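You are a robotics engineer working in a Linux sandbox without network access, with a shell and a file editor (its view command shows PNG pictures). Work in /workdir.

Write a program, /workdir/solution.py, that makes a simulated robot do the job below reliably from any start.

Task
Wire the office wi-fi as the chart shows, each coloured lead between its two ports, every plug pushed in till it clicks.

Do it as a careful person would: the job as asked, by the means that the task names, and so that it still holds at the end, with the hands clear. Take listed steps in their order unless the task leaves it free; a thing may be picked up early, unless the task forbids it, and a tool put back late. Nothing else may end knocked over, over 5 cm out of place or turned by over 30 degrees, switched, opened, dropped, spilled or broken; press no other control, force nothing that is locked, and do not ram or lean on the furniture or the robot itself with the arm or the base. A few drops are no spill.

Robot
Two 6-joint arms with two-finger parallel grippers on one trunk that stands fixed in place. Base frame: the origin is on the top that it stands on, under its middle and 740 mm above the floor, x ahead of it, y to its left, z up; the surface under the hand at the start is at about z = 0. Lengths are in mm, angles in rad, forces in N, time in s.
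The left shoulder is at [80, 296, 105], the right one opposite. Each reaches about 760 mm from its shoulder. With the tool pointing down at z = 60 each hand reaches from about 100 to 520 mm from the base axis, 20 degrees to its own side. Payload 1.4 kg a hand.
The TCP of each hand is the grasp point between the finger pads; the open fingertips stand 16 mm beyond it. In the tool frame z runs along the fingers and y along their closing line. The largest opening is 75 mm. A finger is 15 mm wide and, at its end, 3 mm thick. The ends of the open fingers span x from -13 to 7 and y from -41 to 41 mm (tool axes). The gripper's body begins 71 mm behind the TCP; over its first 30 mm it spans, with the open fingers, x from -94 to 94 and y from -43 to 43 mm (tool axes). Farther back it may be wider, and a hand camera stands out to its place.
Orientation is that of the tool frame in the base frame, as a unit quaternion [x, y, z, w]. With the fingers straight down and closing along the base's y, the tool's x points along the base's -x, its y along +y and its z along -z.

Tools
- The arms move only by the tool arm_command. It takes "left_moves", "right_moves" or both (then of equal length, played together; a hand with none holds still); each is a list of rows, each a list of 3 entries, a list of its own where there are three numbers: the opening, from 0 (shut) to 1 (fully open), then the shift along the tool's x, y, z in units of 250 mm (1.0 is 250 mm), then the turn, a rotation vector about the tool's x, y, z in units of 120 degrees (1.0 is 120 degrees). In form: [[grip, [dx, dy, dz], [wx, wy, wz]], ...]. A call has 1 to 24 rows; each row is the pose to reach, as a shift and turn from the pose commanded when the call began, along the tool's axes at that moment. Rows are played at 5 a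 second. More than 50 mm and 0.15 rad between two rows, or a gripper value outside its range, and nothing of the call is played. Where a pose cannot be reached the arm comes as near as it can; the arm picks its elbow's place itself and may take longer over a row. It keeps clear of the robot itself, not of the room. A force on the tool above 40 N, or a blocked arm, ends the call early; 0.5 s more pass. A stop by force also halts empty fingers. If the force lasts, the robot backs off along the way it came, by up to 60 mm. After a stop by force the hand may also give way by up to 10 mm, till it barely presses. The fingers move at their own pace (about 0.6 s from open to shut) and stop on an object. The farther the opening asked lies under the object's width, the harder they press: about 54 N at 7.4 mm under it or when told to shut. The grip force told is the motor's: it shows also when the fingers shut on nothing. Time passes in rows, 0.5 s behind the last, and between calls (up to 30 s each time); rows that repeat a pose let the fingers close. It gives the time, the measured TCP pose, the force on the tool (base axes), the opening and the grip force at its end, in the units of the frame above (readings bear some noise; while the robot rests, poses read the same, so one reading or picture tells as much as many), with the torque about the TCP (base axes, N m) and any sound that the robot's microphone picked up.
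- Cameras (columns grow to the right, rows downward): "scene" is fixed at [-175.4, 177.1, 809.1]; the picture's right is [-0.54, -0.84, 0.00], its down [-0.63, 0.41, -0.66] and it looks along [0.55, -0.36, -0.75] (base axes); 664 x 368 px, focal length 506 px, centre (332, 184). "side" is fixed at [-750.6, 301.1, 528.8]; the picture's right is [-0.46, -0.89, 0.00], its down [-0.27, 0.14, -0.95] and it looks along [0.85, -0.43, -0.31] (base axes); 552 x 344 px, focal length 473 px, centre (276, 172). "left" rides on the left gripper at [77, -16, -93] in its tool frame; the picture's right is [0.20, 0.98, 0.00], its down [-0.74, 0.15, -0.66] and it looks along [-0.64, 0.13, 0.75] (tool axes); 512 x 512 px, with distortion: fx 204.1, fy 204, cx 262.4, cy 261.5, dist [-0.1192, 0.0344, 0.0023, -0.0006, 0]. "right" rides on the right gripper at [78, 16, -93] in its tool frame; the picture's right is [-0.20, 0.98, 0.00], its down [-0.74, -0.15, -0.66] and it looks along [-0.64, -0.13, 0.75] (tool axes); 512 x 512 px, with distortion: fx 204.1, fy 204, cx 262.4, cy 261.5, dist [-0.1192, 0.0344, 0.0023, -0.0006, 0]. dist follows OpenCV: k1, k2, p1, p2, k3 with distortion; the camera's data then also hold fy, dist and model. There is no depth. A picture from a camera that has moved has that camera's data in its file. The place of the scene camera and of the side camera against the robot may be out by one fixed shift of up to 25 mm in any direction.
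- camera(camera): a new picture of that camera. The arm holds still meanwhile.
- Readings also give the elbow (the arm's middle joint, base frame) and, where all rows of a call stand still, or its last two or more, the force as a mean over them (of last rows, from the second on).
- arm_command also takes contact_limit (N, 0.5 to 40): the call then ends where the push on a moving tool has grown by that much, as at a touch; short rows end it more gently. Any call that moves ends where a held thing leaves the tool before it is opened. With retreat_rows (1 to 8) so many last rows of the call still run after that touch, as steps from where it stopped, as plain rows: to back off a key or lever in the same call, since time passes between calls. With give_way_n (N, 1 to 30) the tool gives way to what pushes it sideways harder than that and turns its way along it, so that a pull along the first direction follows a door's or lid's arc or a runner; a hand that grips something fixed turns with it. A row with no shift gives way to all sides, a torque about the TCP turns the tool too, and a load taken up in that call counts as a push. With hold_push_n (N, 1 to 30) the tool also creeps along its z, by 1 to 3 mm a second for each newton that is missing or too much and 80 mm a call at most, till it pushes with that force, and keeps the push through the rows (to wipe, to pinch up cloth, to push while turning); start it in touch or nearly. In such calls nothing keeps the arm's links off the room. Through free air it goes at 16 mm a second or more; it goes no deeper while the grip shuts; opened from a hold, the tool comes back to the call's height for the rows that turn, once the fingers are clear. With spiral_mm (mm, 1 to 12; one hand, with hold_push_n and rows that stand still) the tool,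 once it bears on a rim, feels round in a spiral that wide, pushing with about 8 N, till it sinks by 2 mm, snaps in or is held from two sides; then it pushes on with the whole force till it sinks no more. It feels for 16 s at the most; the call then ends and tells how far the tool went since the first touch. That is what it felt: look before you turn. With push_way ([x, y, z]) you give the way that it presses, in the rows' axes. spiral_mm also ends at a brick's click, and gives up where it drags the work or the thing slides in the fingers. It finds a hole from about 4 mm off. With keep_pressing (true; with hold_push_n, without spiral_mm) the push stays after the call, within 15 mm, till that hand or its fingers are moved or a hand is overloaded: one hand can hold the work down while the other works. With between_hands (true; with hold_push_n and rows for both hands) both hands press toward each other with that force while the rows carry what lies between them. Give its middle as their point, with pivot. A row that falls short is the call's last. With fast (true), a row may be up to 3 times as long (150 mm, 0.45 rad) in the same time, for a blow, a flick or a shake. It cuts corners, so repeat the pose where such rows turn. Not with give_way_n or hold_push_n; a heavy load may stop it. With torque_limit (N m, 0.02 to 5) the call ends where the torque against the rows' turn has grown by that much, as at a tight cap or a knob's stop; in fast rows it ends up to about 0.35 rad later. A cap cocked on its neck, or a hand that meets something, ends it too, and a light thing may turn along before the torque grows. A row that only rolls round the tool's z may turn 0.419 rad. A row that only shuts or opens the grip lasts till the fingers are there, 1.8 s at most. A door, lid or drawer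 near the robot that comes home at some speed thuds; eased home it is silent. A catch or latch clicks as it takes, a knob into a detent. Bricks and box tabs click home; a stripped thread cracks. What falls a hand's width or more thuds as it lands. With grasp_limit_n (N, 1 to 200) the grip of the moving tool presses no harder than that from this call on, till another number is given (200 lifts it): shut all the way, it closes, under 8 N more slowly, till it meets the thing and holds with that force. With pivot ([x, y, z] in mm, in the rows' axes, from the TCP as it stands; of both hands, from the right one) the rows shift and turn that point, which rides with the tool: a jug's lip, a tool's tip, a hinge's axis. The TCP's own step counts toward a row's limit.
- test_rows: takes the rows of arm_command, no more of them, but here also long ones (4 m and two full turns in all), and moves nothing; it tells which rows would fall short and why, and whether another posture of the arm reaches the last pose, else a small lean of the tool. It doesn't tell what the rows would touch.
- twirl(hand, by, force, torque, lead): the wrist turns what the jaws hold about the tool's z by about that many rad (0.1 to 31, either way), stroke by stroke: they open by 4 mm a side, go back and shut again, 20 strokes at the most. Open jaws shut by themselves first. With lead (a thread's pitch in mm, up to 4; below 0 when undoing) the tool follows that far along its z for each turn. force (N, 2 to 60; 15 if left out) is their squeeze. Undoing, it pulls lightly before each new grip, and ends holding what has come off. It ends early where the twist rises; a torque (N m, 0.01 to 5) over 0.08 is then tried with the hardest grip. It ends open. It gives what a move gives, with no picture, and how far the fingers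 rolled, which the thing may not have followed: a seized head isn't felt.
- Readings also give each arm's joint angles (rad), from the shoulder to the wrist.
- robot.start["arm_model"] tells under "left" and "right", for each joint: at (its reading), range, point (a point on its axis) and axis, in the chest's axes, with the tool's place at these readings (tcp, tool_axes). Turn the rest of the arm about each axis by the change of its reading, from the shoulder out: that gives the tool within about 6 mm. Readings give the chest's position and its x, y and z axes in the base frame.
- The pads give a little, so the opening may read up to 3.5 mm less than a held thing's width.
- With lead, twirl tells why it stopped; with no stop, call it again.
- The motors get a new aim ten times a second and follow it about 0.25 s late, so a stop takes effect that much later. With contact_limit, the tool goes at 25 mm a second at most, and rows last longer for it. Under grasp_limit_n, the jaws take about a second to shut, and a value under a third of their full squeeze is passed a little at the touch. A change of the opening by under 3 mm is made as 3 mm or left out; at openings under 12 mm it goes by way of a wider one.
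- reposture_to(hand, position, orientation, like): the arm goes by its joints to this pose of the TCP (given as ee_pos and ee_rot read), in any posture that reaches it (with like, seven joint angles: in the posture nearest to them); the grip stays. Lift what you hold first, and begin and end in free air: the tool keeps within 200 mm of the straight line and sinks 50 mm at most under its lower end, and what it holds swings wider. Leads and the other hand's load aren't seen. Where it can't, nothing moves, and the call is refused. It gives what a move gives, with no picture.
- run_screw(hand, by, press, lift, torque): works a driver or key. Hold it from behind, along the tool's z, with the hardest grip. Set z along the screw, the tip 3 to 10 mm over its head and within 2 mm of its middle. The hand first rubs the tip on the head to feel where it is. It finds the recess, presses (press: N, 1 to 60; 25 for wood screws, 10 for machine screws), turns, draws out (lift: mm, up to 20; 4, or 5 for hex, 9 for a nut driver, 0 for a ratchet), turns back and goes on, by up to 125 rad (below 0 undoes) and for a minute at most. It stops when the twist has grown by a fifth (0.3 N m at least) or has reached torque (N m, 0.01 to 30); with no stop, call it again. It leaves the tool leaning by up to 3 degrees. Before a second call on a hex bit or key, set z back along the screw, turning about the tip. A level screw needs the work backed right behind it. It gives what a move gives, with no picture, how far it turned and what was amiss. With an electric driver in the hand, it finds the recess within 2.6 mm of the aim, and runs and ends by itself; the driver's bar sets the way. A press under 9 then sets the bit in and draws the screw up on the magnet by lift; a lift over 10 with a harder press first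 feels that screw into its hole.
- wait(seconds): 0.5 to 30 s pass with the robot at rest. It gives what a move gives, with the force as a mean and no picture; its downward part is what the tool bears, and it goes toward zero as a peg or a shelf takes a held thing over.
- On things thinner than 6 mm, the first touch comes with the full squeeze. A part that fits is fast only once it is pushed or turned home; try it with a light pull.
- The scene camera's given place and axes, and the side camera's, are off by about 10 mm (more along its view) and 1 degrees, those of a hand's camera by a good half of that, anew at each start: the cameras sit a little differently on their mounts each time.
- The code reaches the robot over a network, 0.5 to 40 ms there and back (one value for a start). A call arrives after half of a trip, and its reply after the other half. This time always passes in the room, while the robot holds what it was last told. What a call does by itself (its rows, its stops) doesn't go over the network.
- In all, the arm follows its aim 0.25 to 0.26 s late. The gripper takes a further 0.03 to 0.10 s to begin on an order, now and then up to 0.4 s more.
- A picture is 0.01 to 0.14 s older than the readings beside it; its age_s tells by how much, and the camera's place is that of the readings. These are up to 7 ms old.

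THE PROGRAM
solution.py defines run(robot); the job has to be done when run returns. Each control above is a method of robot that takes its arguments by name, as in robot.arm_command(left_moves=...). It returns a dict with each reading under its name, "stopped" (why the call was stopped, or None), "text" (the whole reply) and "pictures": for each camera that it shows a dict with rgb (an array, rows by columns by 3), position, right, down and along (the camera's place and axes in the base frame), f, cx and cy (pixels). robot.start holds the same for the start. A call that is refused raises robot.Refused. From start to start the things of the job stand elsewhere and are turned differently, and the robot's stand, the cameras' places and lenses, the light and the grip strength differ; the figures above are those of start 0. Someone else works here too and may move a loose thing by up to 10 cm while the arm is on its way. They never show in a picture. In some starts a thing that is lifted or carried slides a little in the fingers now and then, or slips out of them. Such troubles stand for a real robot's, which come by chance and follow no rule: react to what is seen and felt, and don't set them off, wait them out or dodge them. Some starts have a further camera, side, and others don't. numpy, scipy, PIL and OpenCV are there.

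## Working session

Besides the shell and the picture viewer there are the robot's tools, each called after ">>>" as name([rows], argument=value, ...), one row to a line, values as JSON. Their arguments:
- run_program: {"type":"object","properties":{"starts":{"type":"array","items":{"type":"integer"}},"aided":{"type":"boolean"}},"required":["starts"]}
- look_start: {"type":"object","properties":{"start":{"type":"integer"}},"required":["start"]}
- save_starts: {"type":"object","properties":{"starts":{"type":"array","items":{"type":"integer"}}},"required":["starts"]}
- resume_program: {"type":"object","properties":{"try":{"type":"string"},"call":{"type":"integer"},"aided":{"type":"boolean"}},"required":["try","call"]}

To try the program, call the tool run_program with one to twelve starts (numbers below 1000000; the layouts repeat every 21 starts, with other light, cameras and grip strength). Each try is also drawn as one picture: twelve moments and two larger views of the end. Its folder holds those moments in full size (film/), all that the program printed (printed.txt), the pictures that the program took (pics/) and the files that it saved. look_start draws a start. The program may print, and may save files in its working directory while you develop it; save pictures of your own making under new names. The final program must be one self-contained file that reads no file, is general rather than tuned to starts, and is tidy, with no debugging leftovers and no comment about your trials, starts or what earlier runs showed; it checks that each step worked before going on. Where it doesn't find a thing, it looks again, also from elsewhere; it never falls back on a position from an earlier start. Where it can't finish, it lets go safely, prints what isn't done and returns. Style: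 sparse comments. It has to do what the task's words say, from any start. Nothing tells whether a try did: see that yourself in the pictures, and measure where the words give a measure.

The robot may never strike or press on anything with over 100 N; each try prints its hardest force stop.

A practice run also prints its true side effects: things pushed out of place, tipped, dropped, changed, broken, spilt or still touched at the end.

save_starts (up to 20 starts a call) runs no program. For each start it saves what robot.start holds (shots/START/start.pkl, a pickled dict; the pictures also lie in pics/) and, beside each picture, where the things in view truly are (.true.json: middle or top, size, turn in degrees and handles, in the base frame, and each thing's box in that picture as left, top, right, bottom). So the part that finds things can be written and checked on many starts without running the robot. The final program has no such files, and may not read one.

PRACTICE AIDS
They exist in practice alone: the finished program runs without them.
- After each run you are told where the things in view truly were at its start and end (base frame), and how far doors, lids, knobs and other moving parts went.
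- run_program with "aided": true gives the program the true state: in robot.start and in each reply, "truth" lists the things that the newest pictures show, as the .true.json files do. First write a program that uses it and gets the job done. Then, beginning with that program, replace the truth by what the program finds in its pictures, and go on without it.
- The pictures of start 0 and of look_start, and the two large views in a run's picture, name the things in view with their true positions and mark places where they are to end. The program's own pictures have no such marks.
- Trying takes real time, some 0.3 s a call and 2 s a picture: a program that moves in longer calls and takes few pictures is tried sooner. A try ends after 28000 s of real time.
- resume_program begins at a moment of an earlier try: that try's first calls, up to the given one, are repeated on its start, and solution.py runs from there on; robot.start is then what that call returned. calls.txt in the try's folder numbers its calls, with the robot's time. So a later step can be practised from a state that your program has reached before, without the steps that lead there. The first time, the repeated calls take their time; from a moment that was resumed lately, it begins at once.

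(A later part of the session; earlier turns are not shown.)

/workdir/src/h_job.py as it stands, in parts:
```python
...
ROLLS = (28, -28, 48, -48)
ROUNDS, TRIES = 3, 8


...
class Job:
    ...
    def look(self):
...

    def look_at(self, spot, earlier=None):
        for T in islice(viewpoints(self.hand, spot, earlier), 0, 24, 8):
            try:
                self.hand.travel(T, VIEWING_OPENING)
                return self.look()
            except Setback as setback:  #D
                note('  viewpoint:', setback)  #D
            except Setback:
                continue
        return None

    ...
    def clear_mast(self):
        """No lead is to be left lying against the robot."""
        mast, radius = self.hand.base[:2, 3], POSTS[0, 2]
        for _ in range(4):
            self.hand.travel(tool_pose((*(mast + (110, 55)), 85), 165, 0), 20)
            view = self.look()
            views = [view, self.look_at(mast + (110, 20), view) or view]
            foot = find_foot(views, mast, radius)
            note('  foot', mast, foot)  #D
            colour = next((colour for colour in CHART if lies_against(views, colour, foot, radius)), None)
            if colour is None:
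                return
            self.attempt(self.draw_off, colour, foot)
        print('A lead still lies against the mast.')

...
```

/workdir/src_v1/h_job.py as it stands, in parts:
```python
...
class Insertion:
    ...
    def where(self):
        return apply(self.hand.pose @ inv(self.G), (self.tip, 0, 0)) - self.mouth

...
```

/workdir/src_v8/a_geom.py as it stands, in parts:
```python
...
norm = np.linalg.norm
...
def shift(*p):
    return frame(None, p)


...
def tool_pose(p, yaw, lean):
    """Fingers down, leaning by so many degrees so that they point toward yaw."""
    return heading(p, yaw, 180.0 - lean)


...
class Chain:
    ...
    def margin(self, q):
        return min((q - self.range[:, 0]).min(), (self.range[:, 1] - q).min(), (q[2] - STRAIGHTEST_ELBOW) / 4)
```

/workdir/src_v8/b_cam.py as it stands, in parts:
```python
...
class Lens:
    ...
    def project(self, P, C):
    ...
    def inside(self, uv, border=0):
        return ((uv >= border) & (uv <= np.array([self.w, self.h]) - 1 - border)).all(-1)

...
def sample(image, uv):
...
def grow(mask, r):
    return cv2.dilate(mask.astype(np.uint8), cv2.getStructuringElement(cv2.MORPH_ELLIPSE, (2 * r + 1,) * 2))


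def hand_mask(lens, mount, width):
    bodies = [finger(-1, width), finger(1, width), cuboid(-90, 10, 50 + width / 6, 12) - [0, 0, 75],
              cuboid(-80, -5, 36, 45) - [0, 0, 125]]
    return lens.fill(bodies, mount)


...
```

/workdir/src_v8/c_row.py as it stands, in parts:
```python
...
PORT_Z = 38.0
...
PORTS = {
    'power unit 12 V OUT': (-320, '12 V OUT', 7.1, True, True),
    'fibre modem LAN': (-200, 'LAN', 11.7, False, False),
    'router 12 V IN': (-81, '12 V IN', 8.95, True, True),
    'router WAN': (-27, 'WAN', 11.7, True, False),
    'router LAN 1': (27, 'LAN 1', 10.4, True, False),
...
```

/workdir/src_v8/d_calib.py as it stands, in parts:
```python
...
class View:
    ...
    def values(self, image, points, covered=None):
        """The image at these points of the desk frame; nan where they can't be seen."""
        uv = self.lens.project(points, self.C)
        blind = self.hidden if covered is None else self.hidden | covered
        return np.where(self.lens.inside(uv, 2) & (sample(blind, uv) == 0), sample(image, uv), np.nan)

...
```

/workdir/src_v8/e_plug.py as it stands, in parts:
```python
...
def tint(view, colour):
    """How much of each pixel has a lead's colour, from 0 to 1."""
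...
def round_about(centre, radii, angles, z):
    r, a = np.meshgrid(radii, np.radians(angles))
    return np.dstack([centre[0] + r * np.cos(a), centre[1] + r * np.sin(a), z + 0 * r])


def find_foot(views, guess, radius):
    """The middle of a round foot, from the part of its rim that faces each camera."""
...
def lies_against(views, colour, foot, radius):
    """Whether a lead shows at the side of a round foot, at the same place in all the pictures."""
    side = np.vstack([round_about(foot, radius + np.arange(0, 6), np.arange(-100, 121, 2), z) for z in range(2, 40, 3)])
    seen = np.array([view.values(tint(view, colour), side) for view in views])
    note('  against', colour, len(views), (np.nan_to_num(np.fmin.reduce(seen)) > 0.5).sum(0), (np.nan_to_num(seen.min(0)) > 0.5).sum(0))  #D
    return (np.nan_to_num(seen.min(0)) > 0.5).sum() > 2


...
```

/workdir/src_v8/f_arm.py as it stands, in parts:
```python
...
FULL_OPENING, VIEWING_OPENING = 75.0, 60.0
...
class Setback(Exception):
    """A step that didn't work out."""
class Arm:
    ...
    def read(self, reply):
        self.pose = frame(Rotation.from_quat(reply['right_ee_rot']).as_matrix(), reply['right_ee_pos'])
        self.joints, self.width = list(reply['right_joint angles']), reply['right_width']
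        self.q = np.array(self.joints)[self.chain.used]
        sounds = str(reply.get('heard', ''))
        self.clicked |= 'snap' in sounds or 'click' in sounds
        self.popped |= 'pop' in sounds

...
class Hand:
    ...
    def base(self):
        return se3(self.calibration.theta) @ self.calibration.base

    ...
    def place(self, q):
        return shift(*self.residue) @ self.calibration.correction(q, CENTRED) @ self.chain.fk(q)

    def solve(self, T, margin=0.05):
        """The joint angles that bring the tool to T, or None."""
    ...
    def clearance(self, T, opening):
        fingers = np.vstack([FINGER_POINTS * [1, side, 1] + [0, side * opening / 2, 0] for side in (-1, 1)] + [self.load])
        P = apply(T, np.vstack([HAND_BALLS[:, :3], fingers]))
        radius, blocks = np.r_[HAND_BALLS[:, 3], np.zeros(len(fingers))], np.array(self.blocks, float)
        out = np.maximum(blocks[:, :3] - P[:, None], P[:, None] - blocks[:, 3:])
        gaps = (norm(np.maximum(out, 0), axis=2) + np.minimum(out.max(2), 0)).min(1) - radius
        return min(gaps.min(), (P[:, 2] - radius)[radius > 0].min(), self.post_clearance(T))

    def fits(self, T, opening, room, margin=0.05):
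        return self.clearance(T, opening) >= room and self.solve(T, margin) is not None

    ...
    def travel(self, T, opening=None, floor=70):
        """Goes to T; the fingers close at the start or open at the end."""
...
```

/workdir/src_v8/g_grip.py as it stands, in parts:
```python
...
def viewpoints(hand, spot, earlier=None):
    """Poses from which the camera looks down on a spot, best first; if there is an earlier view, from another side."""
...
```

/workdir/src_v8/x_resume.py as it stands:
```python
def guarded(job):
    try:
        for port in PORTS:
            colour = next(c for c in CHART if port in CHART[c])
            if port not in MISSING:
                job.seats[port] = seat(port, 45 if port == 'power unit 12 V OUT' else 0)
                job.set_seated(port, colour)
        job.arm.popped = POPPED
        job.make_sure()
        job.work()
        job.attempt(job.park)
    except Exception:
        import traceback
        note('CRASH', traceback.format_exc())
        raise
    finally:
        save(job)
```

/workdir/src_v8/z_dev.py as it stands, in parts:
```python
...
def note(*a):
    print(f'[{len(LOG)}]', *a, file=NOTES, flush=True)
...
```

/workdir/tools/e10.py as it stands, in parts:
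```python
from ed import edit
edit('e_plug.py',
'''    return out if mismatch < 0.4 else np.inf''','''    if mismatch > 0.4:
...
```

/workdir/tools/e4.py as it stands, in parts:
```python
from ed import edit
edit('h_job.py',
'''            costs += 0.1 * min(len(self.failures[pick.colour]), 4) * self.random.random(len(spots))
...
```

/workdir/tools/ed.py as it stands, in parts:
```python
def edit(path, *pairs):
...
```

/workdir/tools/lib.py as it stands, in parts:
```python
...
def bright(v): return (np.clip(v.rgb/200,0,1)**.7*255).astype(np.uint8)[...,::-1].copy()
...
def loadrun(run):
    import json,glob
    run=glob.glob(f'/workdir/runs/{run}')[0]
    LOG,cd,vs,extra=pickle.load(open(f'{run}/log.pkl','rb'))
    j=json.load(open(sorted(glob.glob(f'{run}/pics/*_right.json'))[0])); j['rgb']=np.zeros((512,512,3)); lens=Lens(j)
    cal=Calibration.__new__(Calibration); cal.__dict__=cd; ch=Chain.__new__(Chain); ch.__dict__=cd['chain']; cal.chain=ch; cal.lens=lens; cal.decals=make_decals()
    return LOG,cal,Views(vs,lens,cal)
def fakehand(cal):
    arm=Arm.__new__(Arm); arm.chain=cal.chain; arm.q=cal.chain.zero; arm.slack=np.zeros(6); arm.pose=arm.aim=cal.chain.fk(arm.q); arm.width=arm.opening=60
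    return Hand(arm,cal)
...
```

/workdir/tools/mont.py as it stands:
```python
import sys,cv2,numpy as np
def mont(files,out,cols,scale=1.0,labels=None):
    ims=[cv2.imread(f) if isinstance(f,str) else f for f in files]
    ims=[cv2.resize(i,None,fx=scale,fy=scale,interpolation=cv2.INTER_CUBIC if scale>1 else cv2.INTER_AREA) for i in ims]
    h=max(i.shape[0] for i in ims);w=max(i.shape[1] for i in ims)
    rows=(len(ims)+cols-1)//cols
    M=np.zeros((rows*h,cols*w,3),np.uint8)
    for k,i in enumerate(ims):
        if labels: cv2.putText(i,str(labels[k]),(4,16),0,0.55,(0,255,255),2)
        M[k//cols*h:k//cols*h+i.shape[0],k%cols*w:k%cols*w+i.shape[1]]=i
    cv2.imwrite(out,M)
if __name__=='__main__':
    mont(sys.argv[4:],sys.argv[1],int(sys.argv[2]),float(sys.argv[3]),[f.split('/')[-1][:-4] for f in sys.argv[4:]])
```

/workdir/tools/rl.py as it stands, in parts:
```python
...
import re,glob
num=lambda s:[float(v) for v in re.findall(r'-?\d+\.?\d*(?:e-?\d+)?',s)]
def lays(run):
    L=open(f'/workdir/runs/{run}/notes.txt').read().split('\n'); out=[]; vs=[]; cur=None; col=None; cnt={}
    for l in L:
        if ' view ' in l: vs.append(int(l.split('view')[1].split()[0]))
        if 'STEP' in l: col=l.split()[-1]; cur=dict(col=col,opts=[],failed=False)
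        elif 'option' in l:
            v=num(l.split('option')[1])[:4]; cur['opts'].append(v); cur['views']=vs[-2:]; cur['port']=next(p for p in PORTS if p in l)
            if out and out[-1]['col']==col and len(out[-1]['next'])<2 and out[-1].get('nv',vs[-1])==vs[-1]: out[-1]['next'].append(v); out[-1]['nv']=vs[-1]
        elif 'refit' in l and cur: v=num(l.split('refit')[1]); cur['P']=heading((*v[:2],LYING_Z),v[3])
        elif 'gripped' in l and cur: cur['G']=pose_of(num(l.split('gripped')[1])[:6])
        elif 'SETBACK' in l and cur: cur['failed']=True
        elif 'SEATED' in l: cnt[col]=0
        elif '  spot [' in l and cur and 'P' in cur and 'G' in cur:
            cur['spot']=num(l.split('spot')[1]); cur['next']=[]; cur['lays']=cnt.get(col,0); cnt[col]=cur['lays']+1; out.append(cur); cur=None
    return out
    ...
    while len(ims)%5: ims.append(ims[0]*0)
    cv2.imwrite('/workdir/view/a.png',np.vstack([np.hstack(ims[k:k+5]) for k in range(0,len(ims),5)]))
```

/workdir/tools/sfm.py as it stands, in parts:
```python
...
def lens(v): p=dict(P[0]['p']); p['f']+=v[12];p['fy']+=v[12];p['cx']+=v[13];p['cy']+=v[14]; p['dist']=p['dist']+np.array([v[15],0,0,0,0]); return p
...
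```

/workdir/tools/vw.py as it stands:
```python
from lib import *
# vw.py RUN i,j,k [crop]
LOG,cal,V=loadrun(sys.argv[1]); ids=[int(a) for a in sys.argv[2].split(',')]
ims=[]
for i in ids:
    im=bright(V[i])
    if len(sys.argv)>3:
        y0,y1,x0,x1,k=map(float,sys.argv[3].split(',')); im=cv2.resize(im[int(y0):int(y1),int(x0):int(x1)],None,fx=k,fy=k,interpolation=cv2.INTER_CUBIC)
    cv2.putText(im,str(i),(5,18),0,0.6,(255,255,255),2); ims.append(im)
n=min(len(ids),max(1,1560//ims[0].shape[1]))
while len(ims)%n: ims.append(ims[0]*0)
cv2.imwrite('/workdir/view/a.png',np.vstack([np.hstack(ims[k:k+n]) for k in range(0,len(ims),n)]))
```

```bash
cd /workdir/tools; cat > ms.py <<'E'
from lib import *
import glob,re
ims=[]
for run in sys.argv[1:]:
  for r in sorted(glob.glob('/workdir/runs/'+run)):
    name=os.path.basename(r)
    if not os.path.exists(r+'/notes.txt'): continue
    L=open(r+'/notes.txt').read().split('\n'); vs=[]; hit=None
    for l in L:
        if ' view ' in l: vs.append(int(l.split('view')[1].split()[0]))
        if '  foot ' in l: hit=(vs[-2:],[float(v) for v in re.findall(r'-?\d+\.?\d*',l.split('foot')[1])][2:4])
    if not hit: continue
    LOG,cal,V=loadrun(name); foot=np.array(hit[1])
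    x,y=np.meshgrid(foot[0]+np.arange(-30,160.),foot[1]+np.arange(160,-60.,-1))
    for i in hit[0]:
        v=V[i]; b=bright(v).astype(np.float32)
        im=np.uint8(np.dstack([np.nan_to_num(v.values(b[...,k],np.dstack([x,y,3+0*x]))) for k in range(3)]))
        cv2.circle(im,(30,160),50,(255,0,255),1); cv2.putText(im,name[-3:],(2,12),0,.4,(255,255,255),1); ims.append(im)
while len(ims)%8: ims.append(ims[0]*0)
cv2.imwrite('/workdir/view/a.png',np.vstack([np.hstack(ims[k:k+8]) for k in range(0,len(ims),8)]))
E
python ms.py '038_*' '039_*'
```

```text
(no output)
```

View /workdir/view/a.png

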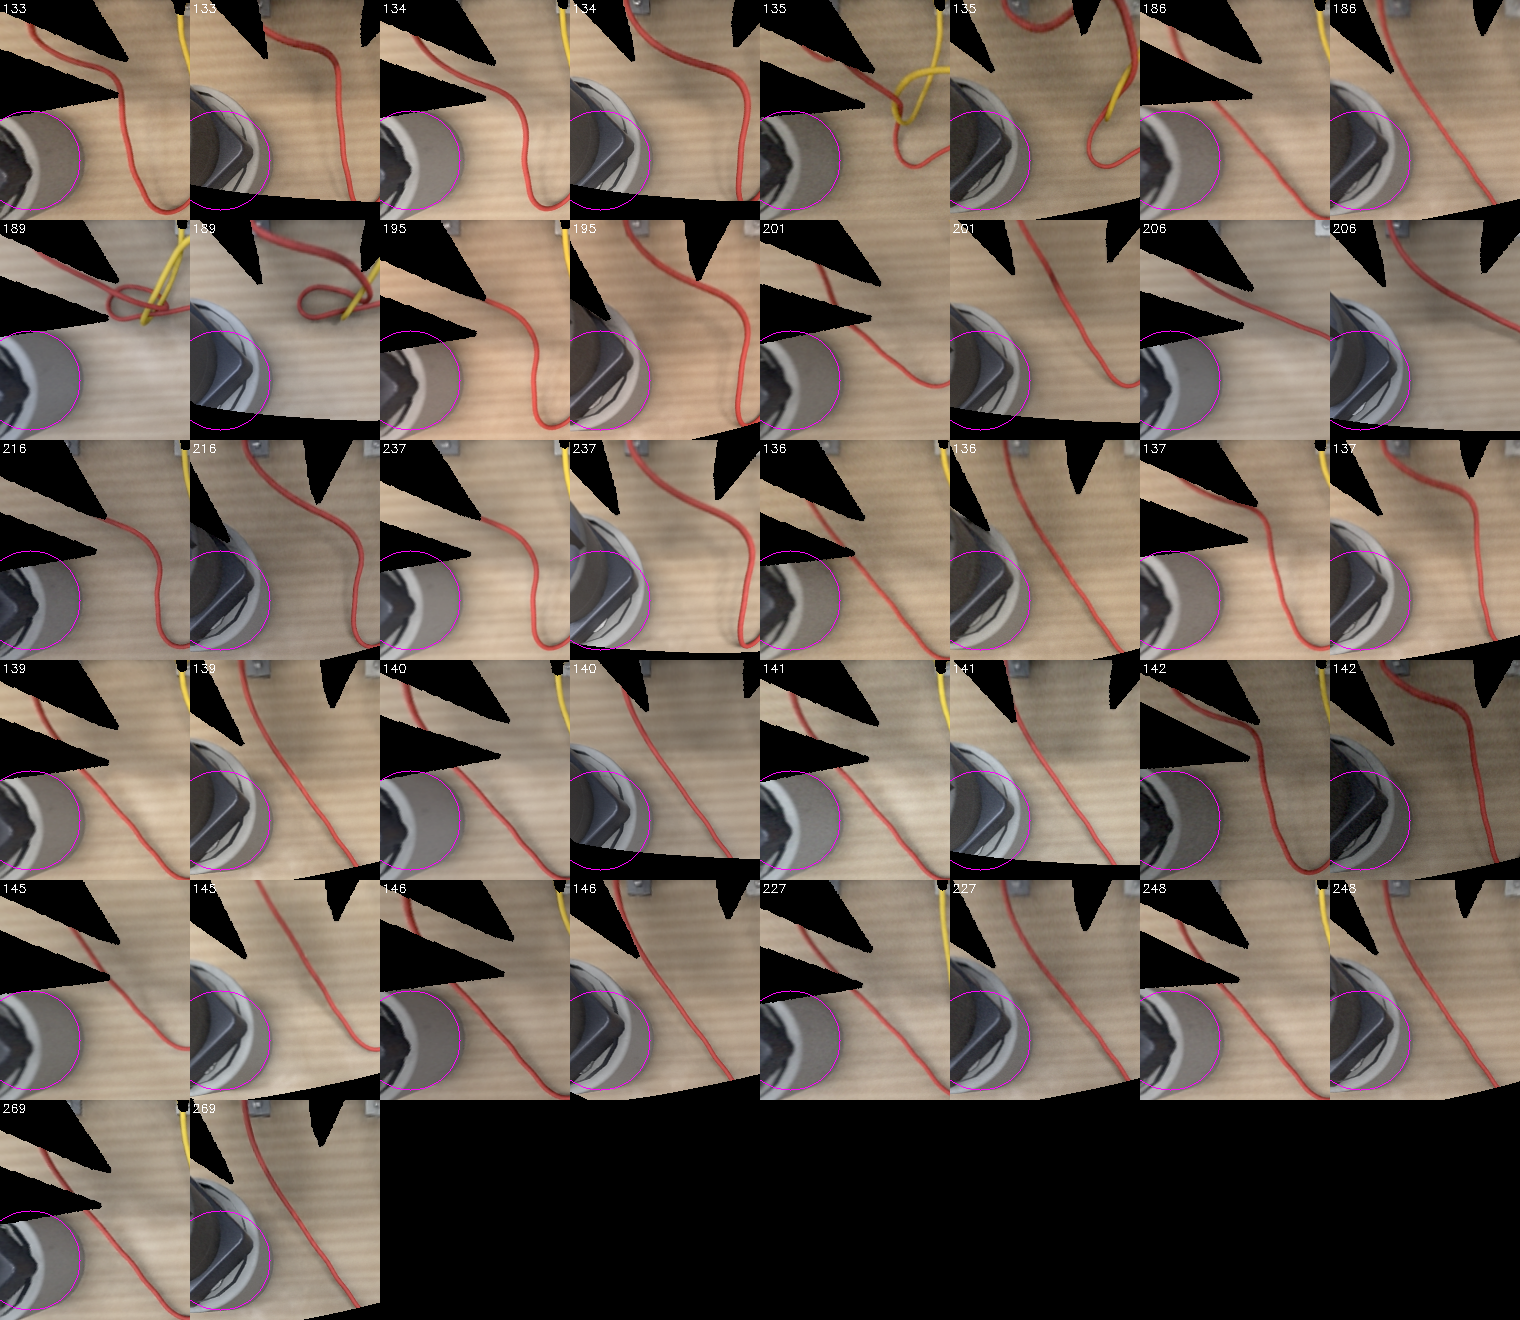

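```bash
cd /workdir/tools; cat > mv.py <<'E'
from lib import *
for name in sys.argv[1:]:
    LOG,cal,V=loadrun(name); hand=fakehand(cal); lens=cal.lens
    hand.blocks+= [(x-9,-42,0,x+9,0,PORT_Z+8) for x,*_ in PORTS.values()]
    mast=hand.base[:2,3]; foot=np.array([-356.5,-164 if mast[1]>-190 else -214])
    ang=np.arange(-60,121,10); side=np.vstack([round_about(foot,[52],ang,z) for z in (3,18,33)])[:,0]
    normal=np.c_[side[:,:2]-foot,0*side[:,0]]/52
    mask=hand_mask(lens,cal.mount,20); mask=grow(mask,6)
    out=[]
    for dx,dy,z,yaw,lean in product(range(0,161,20),range(20,161,20),(70,95,120,145),range(75,211,15),(-20,-10,0,15,30,45)):
        T=tool_pose((*(foot+(dx,dy)),z),yaw,lean); C=T@cal.mount
        uv=lens.project(side,C); ray=C[:3,3]-side; ray/=norm(ray,axis=1)[:,None]
        vis=lens.inside(uv,15)&(sample(mask,uv)==0)&((ray*normal).sum(1)>0.05)
        per=vis.reshape(3,-1).all(0)
        if per[ang>=70].sum()>=2 and per.sum()>=6 and hand.fits(T,20,12,0.075): out.append((per.sum(),(dx,dy,z,yaw,lean),ang[per],hand.clearance(T,20),C[:3,3]-np.r_[foot,0],hand.chain.margin(hand.solve(T))))
    out.sort(key=lambda o:-(o[2].max()*3-o[2].min()))
    print(name,mast,len(out))
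    for o in out[:45]: print(o[1],o[2].min(),o[2].max(),o[0],round(o[3]),o[4].round(),round(o[5],2))
E
time python mv.py 039_start227
```

```text
039_start227 [-358.41 -166.42] 2501
(20, 120, 95, 210, 45) -20 120 15 15 [128. 165. 105.] 0.2
(20, 140, 95, 195, 30) -20 120 15 13 [129. 154. 135.] 0.25
(20, 140, 120, 195, 30) -20 120 15 33 [129. 154. 160.] 0.23
(20, 140, 120, 195, 45) -20 120 15 35 [136. 156. 130.] 0.26
(20, 140, 145, 195, 30) -20 120 15 57 [129. 154. 185.] 0.2
(40, 120, 95, 210, 30) -20 120 15 32 [142. 162. 135.] 0.24
(40, 120, 95, 210, 45) -20 120 15 15 [148. 165. 105.] 0.16
(40, 120, 120, 210, 15) -20 120 15 44 [130. 155. 187.] 0.16
(40, 120, 120, 210, 30) -20 120 15 46 [142. 162. 160.] 0.14
(40, 140, 95, 210, 30) -20 120 15 15 [142. 182. 135.] 0.19
(40, 140, 95, 210, 45) -20 120 15 15 [148. 185. 105.] 0.11
(40, 140, 120, 210, 30) -20 120 15 34 [142. 182. 160.] 0.09
(40, 160, 120, 195, 15) -20 120 15 31 [136. 170. 187.] 0.16
(40, 160, 120, 195, 30) -20 120 15 31 [149. 174. 160.] 0.21
(40, 160, 120, 195, 45) -20 120 15 32 [156. 176. 130.] 0.24
(40, 160, 145, 195, 30) -20 120 15 56 [149. 174. 185.] 0.14
(40, 160, 145, 195, 45) -20 120 15 51 [156. 176. 155.] 0.19
(60, 140, 95, 210, 30) -20 120 15 15 [162. 182. 135.] 0.18
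(60, 140, 120, 210, 15) -20 120 15 33 [150. 175. 187.] 0.13
(60, 140, 120, 210, 30) -20 120 15 34 [162. 182. 160.] 0.08
(60, 160, 120, 195, 0) -20 120 15 32 [136. 165. 209.] 0.09
(60, 160, 120, 195, 15) -20 120 15 31 [156. 170. 187.] 0.17
(60, 160, 120, 195, 30) -20 120 15 31 [169. 174. 160.] 0.22
(60, 160, 120, 210, 15) -20 120 15 31 [150. 195. 187.] 0.09
(0, 100, 70, 210, 15) -10 120 14 31 [ 90. 135. 137.] 0.27
(0, 100, 70, 210, 30) -10 120 14 26 [102. 142. 110.] 0.28
(0, 100, 95, 210, 15) -10 120 14 32 [ 90. 135. 162.] 0.24
(0, 100, 95, 210, 30) -10 120 14 49 [102. 142. 135.] 0.26
(0, 100, 95, 210, 45) -10 120 14 20 [108. 145. 105.] 0.27
(0, 100, 120, 210, 15) -10 120 14 39 [ 90. 135. 187.] 0.18
(0, 100, 120, 210, 30) -10 120 14 58 [102. 142. 160.] 0.21
(0, 100, 120, 210, 45) -10 120 14 43 [108. 145. 130.] 0.2
(0, 100, 145, 210, 15) -10 120 14 54 [ 90. 135. 212.] 0.08
(0, 100, 145, 210, 30) -10 120 14 73 [102. 142. 185.] 0.11
(0, 100, 145, 210, 45) -10 120 10 67 [108. 145. 155.] 0.1
(0, 120, 70, 195, 15) -10 120 14 21 [ 96. 130. 137.] 0.25
(0, 120, 70, 210, 30) -10 120 14 19 [102. 162. 110.] 0.26
(0, 120, 95, 195, 15) -10 120 14 31 [ 96. 130. 162.] 0.23
(0, 120, 95, 210, 30) -10 120 14 33 [102. 162. 135.] 0.23
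(0, 120, 95, 210, 45) -10 120 14 15 [108. 165. 105.] 0.24
(0, 120, 120, 195, 15) -10 120 14 44 [ 96. 130. 187.] 0.2
(0, 120, 120, 210, 30) -10 120 14 47 [102. 162. 160.] 0.17
(0, 120, 120, 210, 45) -10 120 14 40 [108. 165. 130.] 0.14
(0, 120, 145, 195, 15) -10 120 14 64 [ 96. 130. 212.] 0.12
(0, 140, 95, 195, 15) -10 120 14 13 [ 96. 150. 162.] 0.21
real	0m21.833s
user	0m21.950s
sys	0m0.072s
```

```bash
cd /workdir/tools; cat > mv.py <<'E'
from lib import *
runs=[]
for name in sys.argv[1:]:
    LOG,cal,V=loadrun(name); hand=fakehand(cal); lens=cal.lens
    hand.blocks+= [(x-9,-42,0,x+9,0,PORT_Z+8) for x,*_ in PORTS.values()]
    mast=hand.base[:2,3]; foot=np.array([-356.5,-164 if mast[1]>-190 else -214])
    ang=np.arange(-60,131,10); side=np.vstack([round_about(foot,[52],ang,z) for z in (3,18,33)])[:,0]
    runs.append((hand,cal,lens,mast,foot,side,np.c_[side[:,:2]-foot,0*side[:,0]]/52,grow(hand_mask(lens,cal.mount,20),6)))
out=[]
for dx,dy,z,yaw,lean in product(range(-40,141,20),range(40,161,20),(70,95,120),range(135,226,15),(-15,0,15,30)):
    per=np.ones(len(ang),bool); Ts=[]
    for hand,cal,lens,mast,foot,side,normal,mask in runs:
        T=tool_pose((*(mast+(dx,dy)),z),yaw,lean); C=T@cal.mount; Ts.append(T)
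        uv=lens.project(side,C); ray=C[:3,3]-side; ray/=norm(ray,axis=1)[:,None]
        per&=(lens.inside(uv,15)&(sample(mask,uv)==0)&((ray*normal).sum(1)>0.05)).reshape(3,-1).all(0)
    if per.sum()>=8 and all(r[0].fits(T,20,18,0.15) for r,T in zip(runs,Ts)):
        out.append(((dx,dy,z,yaw,lean),ang[per],min(r[0].clearance(T,20) for r,T in zip(runs,Ts)),C[:3,3]-np.r_[mast,0],min(r[0].chain.margin(r[0].solve(T)) for r,T in zip(runs,Ts))))
best={}
for o in out: best.setdefault(int(np.degrees(np.arctan2(o[3][1],o[3][0]))//12),[]).append(o)
for k in sorted(best):
    print('bearing',k*12)
    for o in sorted(best[k],key=lambda o:norm(o[3])-8*len(o[1]))[:7]: print('  ',o[0],o[1].min(),o[1].max(),len(o[1]),round(o[2]),o[3].round(),round(o[4],2))
E
time python mv.py 039_start227 039_start140 039_start136 039_start145
```

```text
bearing -24
   (60, 40, 70, 135, 30) -60 30 10 26 [125. -50. 110.] 0.31
   (60, 60, 70, 135, 30) -40 40 9 35 [125. -30. 110.] 0.36
   (80, 40, 70, 135, 30) -60 40 11 42 [145. -50. 110.] 0.27
   (60, 40, 70, 135, 15) -60 30 10 23 [115. -40. 137.] 0.38
   (60, 40, 95, 135, 30) -60 30 10 32 [125. -50. 135.] 0.4
   (60, 60, 95, 135, 30) -40 40 9 45 [125. -30. 135.] 0.41
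   (80, 40, 95, 135, 30) -60 40 11 45 [145. -50. 135.] 0.36
bearing -12
   (40, 60, 70, 150, 30) -60 40 11 26 [126. -10. 110.] 0.42
   (60, 60, 70, 150, 30) -60 50 12 38 [146. -10. 110.] 0.38
   (60, 60, 70, 150, 15) -60 50 12 32 [134.  -3. 137.] 0.36
   (40, 60, 95, 150, 30) -60 40 11 33 [126. -10. 135.] 0.39
   (60, 40, 70, 150, 30) -60 40 11 25 [146. -30. 110.] 0.33
   (40, 60, 70, 150, 15) -50 40 10 23 [114.  -3. 137.] 0.35
   (60, 40, 70, 165, 30) -60 50 12 22 [161.  -6. 110.] 0.36
bearing 0
   (20, 60, 70, 165, 30) -50 50 11 19 [121.  14. 110.] 0.39
   (40, 60, 70, 165, 30) -50 60 12 25 [141.  14. 110.] 0.41
   (60, 60, 70, 165, 30) -60 60 13 36 [161.  14. 110.] 0.41
   (40, 60, 70, 165, 15) -50 60 12 20 [128.  18. 137.] 0.35
   (20, 60, 95, 165, 30) -50 50 11 20 [121.  14. 135.] 0.37
   (40, 80, 70, 150, 15) -40 50 10 19 [114.  17. 137.] 0.33
   (40, 60, 95, 165, 30) -50 60 12 27 [141.  14. 135.] 0.38
bearing 12
   (40, 80, 70, 165, 30) -50 70 13 21 [141.  34. 110.] 0.39
   (40, 60, 70, 180, 30) -50 70 13 22 [150.  42. 110.] 0.39
   (20, 80, 70, 165, 30) -20 70 10 20 [121.  34. 110.] 0.38
   (40, 80, 70, 180, 30) -40 80 13 21 [150.  62. 110.] 0.37
   (60, 80, 70, 165, 30) -50 70 13 28 [161.  34. 110.] 0.4
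   (40, 80, 95, 165, 30) -50 70 13 38 [141.  34. 135.] 0.37
   (0, 80, 70, 165, 15) -20 60 9 22 [ 88.  38. 137.] 0.3
bearing 24
   (0, 80, 70, 180, 30) -30 80 12 24 [110.  62. 110.] 0.35
   (20, 80, 70, 180, 30) -30 80 12 20 [130.  62. 110.] 0.36
   (20, 80, 70, 195, 30) -30 90 13 21 [131.  91. 110.] 0.34
   (0, 80, 70, 180, 15) -20 80 11 23 [ 96.  62. 137.] 0.3
   (20, 80, 70, 180, 15) -30 80 12 20 [116.  62. 137.] 0.31
   (20, 100, 95, 180, 30) -30 90 13 32 [130.  82. 135.] 0.32
   (20, 80, 95, 180, 30) -30 80 12 34 [130.  62. 135.] 0.34
bearing 36
   (-20, 80, 70, 195, 30) -10 100 12 27 [ 91.  91. 110.] 0.31
   (0, 80, 70, 195, 30) -20 100 13 25 [111.  91. 110.] 0.33
   (0, 100, 70, 195, 30) -20 100 13 20 [111. 111. 110.] 0.31
   (-20, 80, 70, 180, 15) -10 80 10 23 [ 76.  62. 137.] 0.28
   (40, 40, 70, 225, 30) -20 100 13 20 [130. 105. 110.] 0.27
   (0, 80, 95, 195, 30) -20 90 12 27 [111.  91. 135.] 0.31
   (0, 80, 70, 195, 15) -10 90 11 21 [ 97.  88. 137.] 0.29
bearing 48
   (-20, 80, 70, 210, 30) 0 110 12 22 [ 84. 120. 110.] 0.29
   (-20, 80, 70, 195, 15) 0 100 11 27 [ 77.  88. 137.] 0.27
   (-20, 100, 70, 210, 30) 0 120 13 23 [ 84. 140. 110.] 0.26
   (0, 100, 70, 210, 30) -10 120 14 23 [104. 140. 110.] 0.28
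   (-20, 100, 70, 195, 15) 0 110 12 31 [ 77. 108. 137.] 0.25
   (0, 80, 70, 210, 30) -10 100 12 24 [104. 120. 110.] 0.3
   (-40, 80, 70, 195, 15) 20 100 9 28 [ 57.  88. 137.] 0.25
bearing 60
   (-40, 80, 70, 225, 30) 10 130 13 21 [ 50. 145. 110.] 0.24
   (-40, 80, 70, 210, 30) 20 120 11 26 [ 64. 120. 110.] 0.27
   (-40, 80, 70, 210, 15) 10 120 12 27 [ 52. 113. 137.] 0.25
   (-40, 100, 70, 210, 15) 10 130 13 42 [ 52. 133. 137.] 0.22
   (-20, 100, 70, 225, 30) 0 130 14 21 [ 70. 165. 110.] 0.19
   (-20, 80, 70, 225, 30) 0 110 12 22 [ 70. 145. 110.] 0.24
   (-20, 100, 70, 210, 15) 0 120 13 32 [ 72. 133. 137.] 0.25
bearing 72
   (-40, 100, 70, 225, 30) 10 130 13 21 [ 50. 165. 110.] 0.19
   (-40, 100, 70, 210, 0) 20 130 12 42 [ 34. 122. 159.] 0.2
   (-40, 100, 70, 225, 15) 20 130 12 30 [ 40. 155. 137.] 0.22
   (-40, 100, 70, 225, 0) 20 130 12 26 [ 26. 141. 159.] 0.21
   (-40, 120, 70, 210, 0) 20 130 12 34 [ 34. 142. 159.] 0.17
   (-40, 120, 70, 225, 15) 10 130 13 38 [ 40. 175. 137.] 0.19
   (-40, 120, 70, 225, 0) 20 130 12 38 [ 26. 161. 159.] 0.19
bearing 84
   (-40, 100, 70, 225, -15) 40 120 9 27 [  8. 122. 176.] 0.19
   (-40, 120, 70, 225, -15) 30 120 10 34 [  8. 142. 176.] 0.18
   (-40, 140, 70, 225, -15) 30 130 11 19 [  8. 162. 176.] 0.16
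real	0m36.495s
user	0m36.569s
sys	0m0.076s
```

```bash
cd /workdir/tools; cat ed.py | head -20; python - <<'E'
from ed import edit
edit('e_plug.py',
'''    """Whether a lead shows at the side of a round foot, at the same place in all the pictures."""
    side = np.vstack([round_about(foot, radius + np.arange(0, 6), np.arange(-100, 121, 2), z) for z in range(2, 40, 3)])
    seen = np.array([view.values(tint(view, colour), side) for view in views])
    note('  against', colour, len(views), (np.nan_to_num(np.fmin.reduce(seen)) > 0.5).sum(0), (np.nan_to_num(seen.min(0)) > 0.5).sum(0))  #D
    return (np.nan_to_num(seen.min(0)) > 0.5).sum() > 2
''',
'''    """Whether a lead shows at the side of a round foot, at the same place in all the pictures that see this place."""
    side = np.vstack([round_about(foot, radius + np.arange(0, 6), np.arange(-100, 141, 2), z) for z in range(2, 40, 2)])
    facing = [((view.C[:3, 3] - side)[..., :2] * (side[..., :2] - foot)).sum(2) > 0 for view in views]
    seen = np.where(facing, [view.values(tint(view, colour), side) for view in views], np.nan)
    agreed = (np.isfinite(seen).sum(0) > 1) & ~(seen < 0.4).any(0)
    note('  against', colour, len(views), agreed.sum(0))  #D
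    return agreed.sum() > 2
''')
edit('h_job.py',
'''            self.hand.travel(tool_pose((*(mast + (110, 55)), 85), 165, 0), 20)
            view = self.look()
            views = [view, self.look_at(mast + (110, 20), view) or view]
            foot = find_foot(views, mast, radius)
''',
'''            views = [self.look_from([shift(*mast, up) @ T for up in (0, 20)], 20) for T in FOOT_VIEWS]
            views = [view for view in views if view]
            if len(views) < 2:
                raise Setback("the mast's foot cannot be seen")
            foot = find_foot(views, mast, radius)
''',
'''    def look_at(self, spot, earlier=None):
        for T in islice(viewpoints(self.hand, spot, earlier), 0, 24, 8):
            try:
                self.hand.travel(T, VIEWING_OPENING)
''',
'''    def look_from(self, poses, opening):
        """A picture from the first of these poses that the hand gets to, or None."""
        for T in poses:
            try:
                self.hand.travel(T, opening)
''',
'''                continue
        return None

    def locate''',
'''                continue
        return None

    def look_at(self, spot, earlier=None):
        return self.look_from(islice(viewpoints(self.hand, spot, earlier), 0, 24, 8), VIEWING_OPENING)

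    def locate''',
'''ROUNDS, TRIES = 3, 8
''',
'''# Poses, from the middle of the mast's foot, that show its side all round where the leads lie.
FOOT_VIEWS = [tool_pose((x, y, 95), yaw, lean) for x, y, yaw, lean in
              ((60, 50, 140, 30), (40, 80, 165, 30), (0, 100, 195, 25), (-35, 100, 210, 12))]
ROUNDS, TRIES = 3, 8
''')
E
cd /workdir; printf 'MISSING, POPPED = [], False\n' > src/w_m.py; tools/build.sh z_dev.py w_m.py x_resume.py
```

```text
def edit(path, *pairs):
    p='/workdir/src/'+path; s=open(p).read()
    for a,b in zip(pairs[::2],pairs[1::2]):
        if isinstance(a,tuple):
            i=s.index(a[0]); j=s.index(a[1],i) if a[1] else len(s); s=s[:i]+b+s[j:]
        else:
            assert s.count(a)>=1,(path,a); s=s.replace(a,b)
    open(p,'w').write(s)
built 2115
```

>>> resume_program(try="041_start318", call=296)

```text
start 318: the program ran to its end; ended at 538 s after 126 calls; force stops 0; side effects: none; picture: runs/042_start318/film.png
truly, at the start (base frame, mm): red lead middle [191.0, -141.0, 4.0]; red plug middle [219.0, -277.0, 6.0], turned -164.0 degrees; red plug middle [245.0, -263.0, 6.0], turned -163.0 degrees; yellow lead middle [208.0, -54.0, 5.0]; yellow plug middle [281.0, -140.0, 6.0], turned -128.0 degrees; yellow plug middle [302.0, -131.0, 6.0], turned -138.0 degrees; blue lead middle [471.0, -288.0, 3.0]; blue plug middle [380.0, -217.0, 6.0], turned 51.0 degrees; blue plug middle [404.0, -187.0, 6.0], turned 51.0 degrees; green lead middle [445.0, -407.0, 3.0]; green plug middle [323.0, -342.0, 6.0], turned 54.0 degrees; green plug middle [345.0, -311.0, 6.0], turned 54.0 degrees; wiring chart middle [541.0, 17.0, 163.0], turned -45.0 degrees
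truly, at the end (base frame, mm): red lead middle [147.0, -42.0, 28.0]; red plug middle [299.0, -87.0, 38.0], turned -5.0 degrees; red plug middle [132.0, 81.0, 38.0], turned -42.0 degrees; yellow lead middle [198.0, -85.0, 29.0]; yellow plug middle [339.0, -124.0, 38.0], turned -46.0 degrees; yellow plug middle [218.0, -3.0, 38.0], turned -42.0 degrees; blue lead middle [373.0, -291.0, 21.0]; blue plug middle [500.0, -284.0, 38.0], turned -45.0 degrees; blue plug middle [378.0, -162.0, 38.0], turned -45.0 degrees; green lead middle [419.0, -374.0, 20.0]; green plug middle [416.0, -200.0, 38.0], turned -45.0 degrees; green plug middle [592.0, -377.0, 38.0], turned -45.0 degrees; wiring chart middle [541.0, 17.0, 163.0], turned -45.0 degrees
Setback: the cord is not where it was seen.
Setback: the cord is not where it was seen.
Setback: the cord is not where it was seen.
All four leads are plugged in.
```

```bash
cd /workdir; grep -v "^\[[0-9]*\]         \|travel" runs/042_start318/notes.txt | cut -c1-200 | head -120; grep -i "short\|stop" runs/042_start318/notes.txt | cut -c1-200 | head
```

```text
[12] spots {'yellow': [array([-218.27,   18.84]), array([-40.13,  18.05]), array([-43.48,  36.59]), array([ 4.23, 15.05])], 'red': [array([-348.55,   26.59]), array([-62.  ,  13.08]), array([-104.57, 
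[12] across 50
[14]     view 5 marks 1 tool [-275.78 -106.18   97.64  139.48   30.24   -0.31] res [-0.09 -0.18  0.16]
[16]     view 6 marks 1 tool [-298.82  -78.98   94.74  164.85   30.07   -0.21] res [-0.16 -0.18  0.33]
[18]     view 7 marks 1 tool [-338.22  -54.45   94.87 -165.63   25.21   -0.2 ] res [-0.69 -0.12  0.56]
[20]     view 8 marks 0 tool [-373.66  -57.99   97.23 -150.39   12.51   -0.09] res [-0.67 -0.43  0.24]
[20]   foot [-339.41 -156.91] [-357.41 -166.91]
[20]   against yellow 4 [0 0 0 0 0 0]
[20]   against red 4 [ 0  0  0  4  6 16]
[22]     view 9 marks 3 tool [-271.99 -174.93   72.47   91.78    0.32   -0.41] res [-0.03  0.14 -0.12]
[24]     view 10 marks 4 tool [-196.55 -145.93   74.61   91.79    9.81    0.  ] res [ 0.09  0.21 -0.15]
[24]   barred [-296.79 -114.1    19.26   -0.    -15.    -10.  ] the hand would meet the robot's body
[24]   barred [-282.79 -116.91   18.32   -0.    -15.      0.  ] the hand would meet the robot's body
[24]   barred [-282.79 -114.1    19.26   -0.    -15.    -10.  ] the hand would meet the robot's body
[24]   barred [-280.07 -114.25   18.74  180.     20.     10.  ] the hand would meet the robot's body
[24]   pinch [-357.41 -166.91] (np.float64(-99.4786409235671), 0, 0, 0) [-307.41  -80.91    3.  ]
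[26]     view 11 marks 1 tool [-306.66  -78.57   51.5    20.02    0.19    0.27] res [ 0.32  0.03 -0.29]
[26] SETBACK the cord is not where it was seen
[29]   viewpoint: the hand would meet the robot's body
[29]   viewpoint: the hand would meet the robot's body
[32]     view 12 marks 1 tool [-299.69  -75.29   97.21  164.72   30.25   -0.45] res [-0.38 -0.05  0.23]
[34]     view 13 marks 1 tool [-337.64  -54.97   94.44 -165.74   25.23   -0.32] res [-0.63 -0.3   0.33]
[36]     view 14 marks 0 tool [-373.87  -56.98   96.46 -150.34   12.79    0.18] res [-0.66 -0.54  0.25]
[36]   foot [-339.41 -156.91] [-357.41 -166.91]
[36]   against yellow 3 [0 0 0 0 0 0]
[36]   against red 3 [ 3  9 14 20 24 28]
[38]     view 15 marks 3 tool [-248.47 -152.57   73.99   97.47   -0.55   -0.02] res [ 0.39  0.47 -0.39]
[40]     view 16 marks 3 tool [-171.3  -115.4    75.03   97.      9.83    0.17] res [-0.16  0.13 -0.19]
[40]   barred [-323.   -116.67   18.32   20.    -15.      0.  ] the hand would meet the robot's body
[40]   barred [-323.97 -114.03   19.26   20.    -15.    -10.  ] the hand would meet the robot's body
[40]   barred [-293.79 -114.1    19.26   -0.    -15.    -10.  ] the hand would meet the robot's body
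[40]   pinch [-357.41 -166.91] (np.float64(-101.21264743103995), 0, 0, 0) [-269.41 -116.91    3.  ]
[42]     view 17 marks 1 tool [-267.1  -117.08   49.85    9.88    0.12    0.15] res [ 0.55 -0.34 -0.3 ]
[42] SETBACK the cord is not where it was seen
[48]     view 18 marks 1 tool [-279.04 -106.94   97.47  139.69   30.27   -0.45] res [0.03 0.03 0.4 ]
[50]     view 19 marks 1 tool [-300.18  -79.59   93.07  164.91   30.05   -0.24] res [-0.09  0.11  0.31]
[52]     view 20 marks 1 tool [-338.25  -56.97   95.38 -165.31   25.14   -0.13] res [-0.52 -0.26  0.43]
[54]     view 21 marks 0 tool [-373.26  -58.24   94.08 -150.21   12.49   -0.04] res [-0.54 -0.48  0.27]
[54]   foot [-339.41 -156.91] [-357.41 -166.91]
[54]   against yellow 4 [0 0 0 0 0 0]
[54]   against red 4 [ 0  2  3  3  4 17]
[56]     view 22 marks 3 tool [-214.92 -150.79   74.39   91.85   -0.49    0.01] res [ 0.02  0.23 -0.19]
[58]     view 23 marks 5 tool [-292.55 -123.85   75.16   91.11    9.66    0.02] res [ 0.08 -0.04  0.  ]
[58]   pinch [-357.41 -166.91] (np.float64(-102.08329931972223), -15, 0, 0) [-268.41 -116.91    3.  ]
[60]     view 24 marks 1 tool [-263.66 -116.26   50.65    0.25  -14.73    0.4 ] res [ 0.67 -0.47 -0.45]
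[60] SETBACK the cord is not where it was seen
[65]     view 25 marks 1 tool [-278.5  -109.41   93.58  139.48   29.87   -0.22] res [-0.34 -0.08 -0.01]
[67]     view 26 marks 1 tool [-300.03  -80.53   95.    164.82   30.1    -0.21] res [-0.26 -0.23  0.17]
[69]     view 27 marks 1 tool [-337.69  -58.15   94.05 -165.66   25.06   -0.11] res [-0.43 -0.13  0.41]
[71]     view 28 marks 1 tool [-373.82  -58.59   95.32 -150.57   12.47   -0.16] res [-0.7  -0.11  0.29]
[71]   foot [-339.41 -156.91] [-357.41 -166.91]
[71]   against yellow 4 [0 0 0 0 0 0]
[71]   against red 4 [0 0 0 0 0 0]
[71]   against blue 4 [0 0 0 0 0 0]
[71]   against green 4 [0 0 0 0 0 0]
[71]   standing out red 1 0.05
[71]   INSPECT power unit 12 V OUT 1 True
[73]     view 29 marks 3 tool [-198.81  -26.25   92.44  106.83   31.9    -0.12] res [-0.07 -0.2   0.16]
[73]   standing out yellow -1 0.06
[73]   INSPECT fibre modem LAN -1 True
[75]     view 30 marks 6 tool [-14.12 -26.63  90.53  84.97  31.92  -0.29] res [0.26 0.11 0.02]
[75]   standing out red 2 0.07
[75]   INSPECT router 12 V IN 2 True
[75]   standing out yellow 2 0.07
[75]   INSPECT router WAN 2 True
[77]     view 31 marks 6 tool [ 92.41 -25.35  93.26  82.11  31.97  -0.23] res [ 0.77 -0.32  0.12]
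[77]   standing out blue 0 0.04
[77]   INSPECT router LAN 1 0 True
[77]   standing out green 1 0.08
[77]   INSPECT router LAN 2 1 True
[79]     view 32 marks 2 tool [264.25 -49.49  76.2   16.57  10.22   0.36] res [ 0.55 -0.27  0.18]
[79]   standing out blue 1 0.01
[79]   INSPECT access point LAN 1 True
[81]     view 33 marks 1 tool [368.81 -55.6   90.74  35.8   31.58  -0.49] res [ 0.52 -0.86 -0.21]
[81]   standing out green 1 0.01
[81]   INSPECT print server LAN 1 True
[82] cpu 25.132210185
[24]         test 15 right hand would fall short: row 10, 11, 12, 13, 14, 15 (row 10: the arm would meet the robot's body; short by 10.0 mm and 0.0 rad
[24]         test 14 right hand would fall short: row 10, 11, 12, 13, 14 (row 10: the arm would meet the robot's body; short by 10.0 mm and 0.0 rad; an
[24]         test 22 right hand would fall short: row 17, 18, 19, 20 (row 17: the arm would meet the robot's body; short by 5.0 mm and 0.017 rad; anoth
[24]         test 18 right hand would fall short: row 13, 14, 15, 16, 17, 18 (row 13: the arm would meet the robot's body; short by 4.0 mm and 0.0 rad;
[29]         test 12 right hand would fall short: row 5, 6, 7, 8, 9, 10, 11, 12 (row 5: the arm would meet the robot's body; short by 6.0 mm and 0.192 
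[29]         test 12 right hand would fall short: row 5, 6, 7, 8, 9, 10, 11, 12 (row 5: the arm would meet the robot's body; short by 6.0 mm and 0.192 
[40]         test 16 right hand would fall short: row 10, 11, 12, 13, 14, 15, 16 (row 10: the arm would meet the robot's body; short by 23.0 mm and 0.0
[40]         test 22 right hand would fall short: row 15, 16, 17, 18, 19, 20, 21, 22 (row 15: the arm would meet the robot's body; short by 11.0 mm and
[40]         test 20 right hand would fall short: row 14, 15, 16, 17, 18, 19, 20 (row 14: the arm would meet the robot's body; short by 8.0 mm and 0.17
```

```bash
cd /workdir/tools; python vw.py 042_start318 5,6,7,8,9,10,11,17,24,25,27,28
```

```text
(no output)
```

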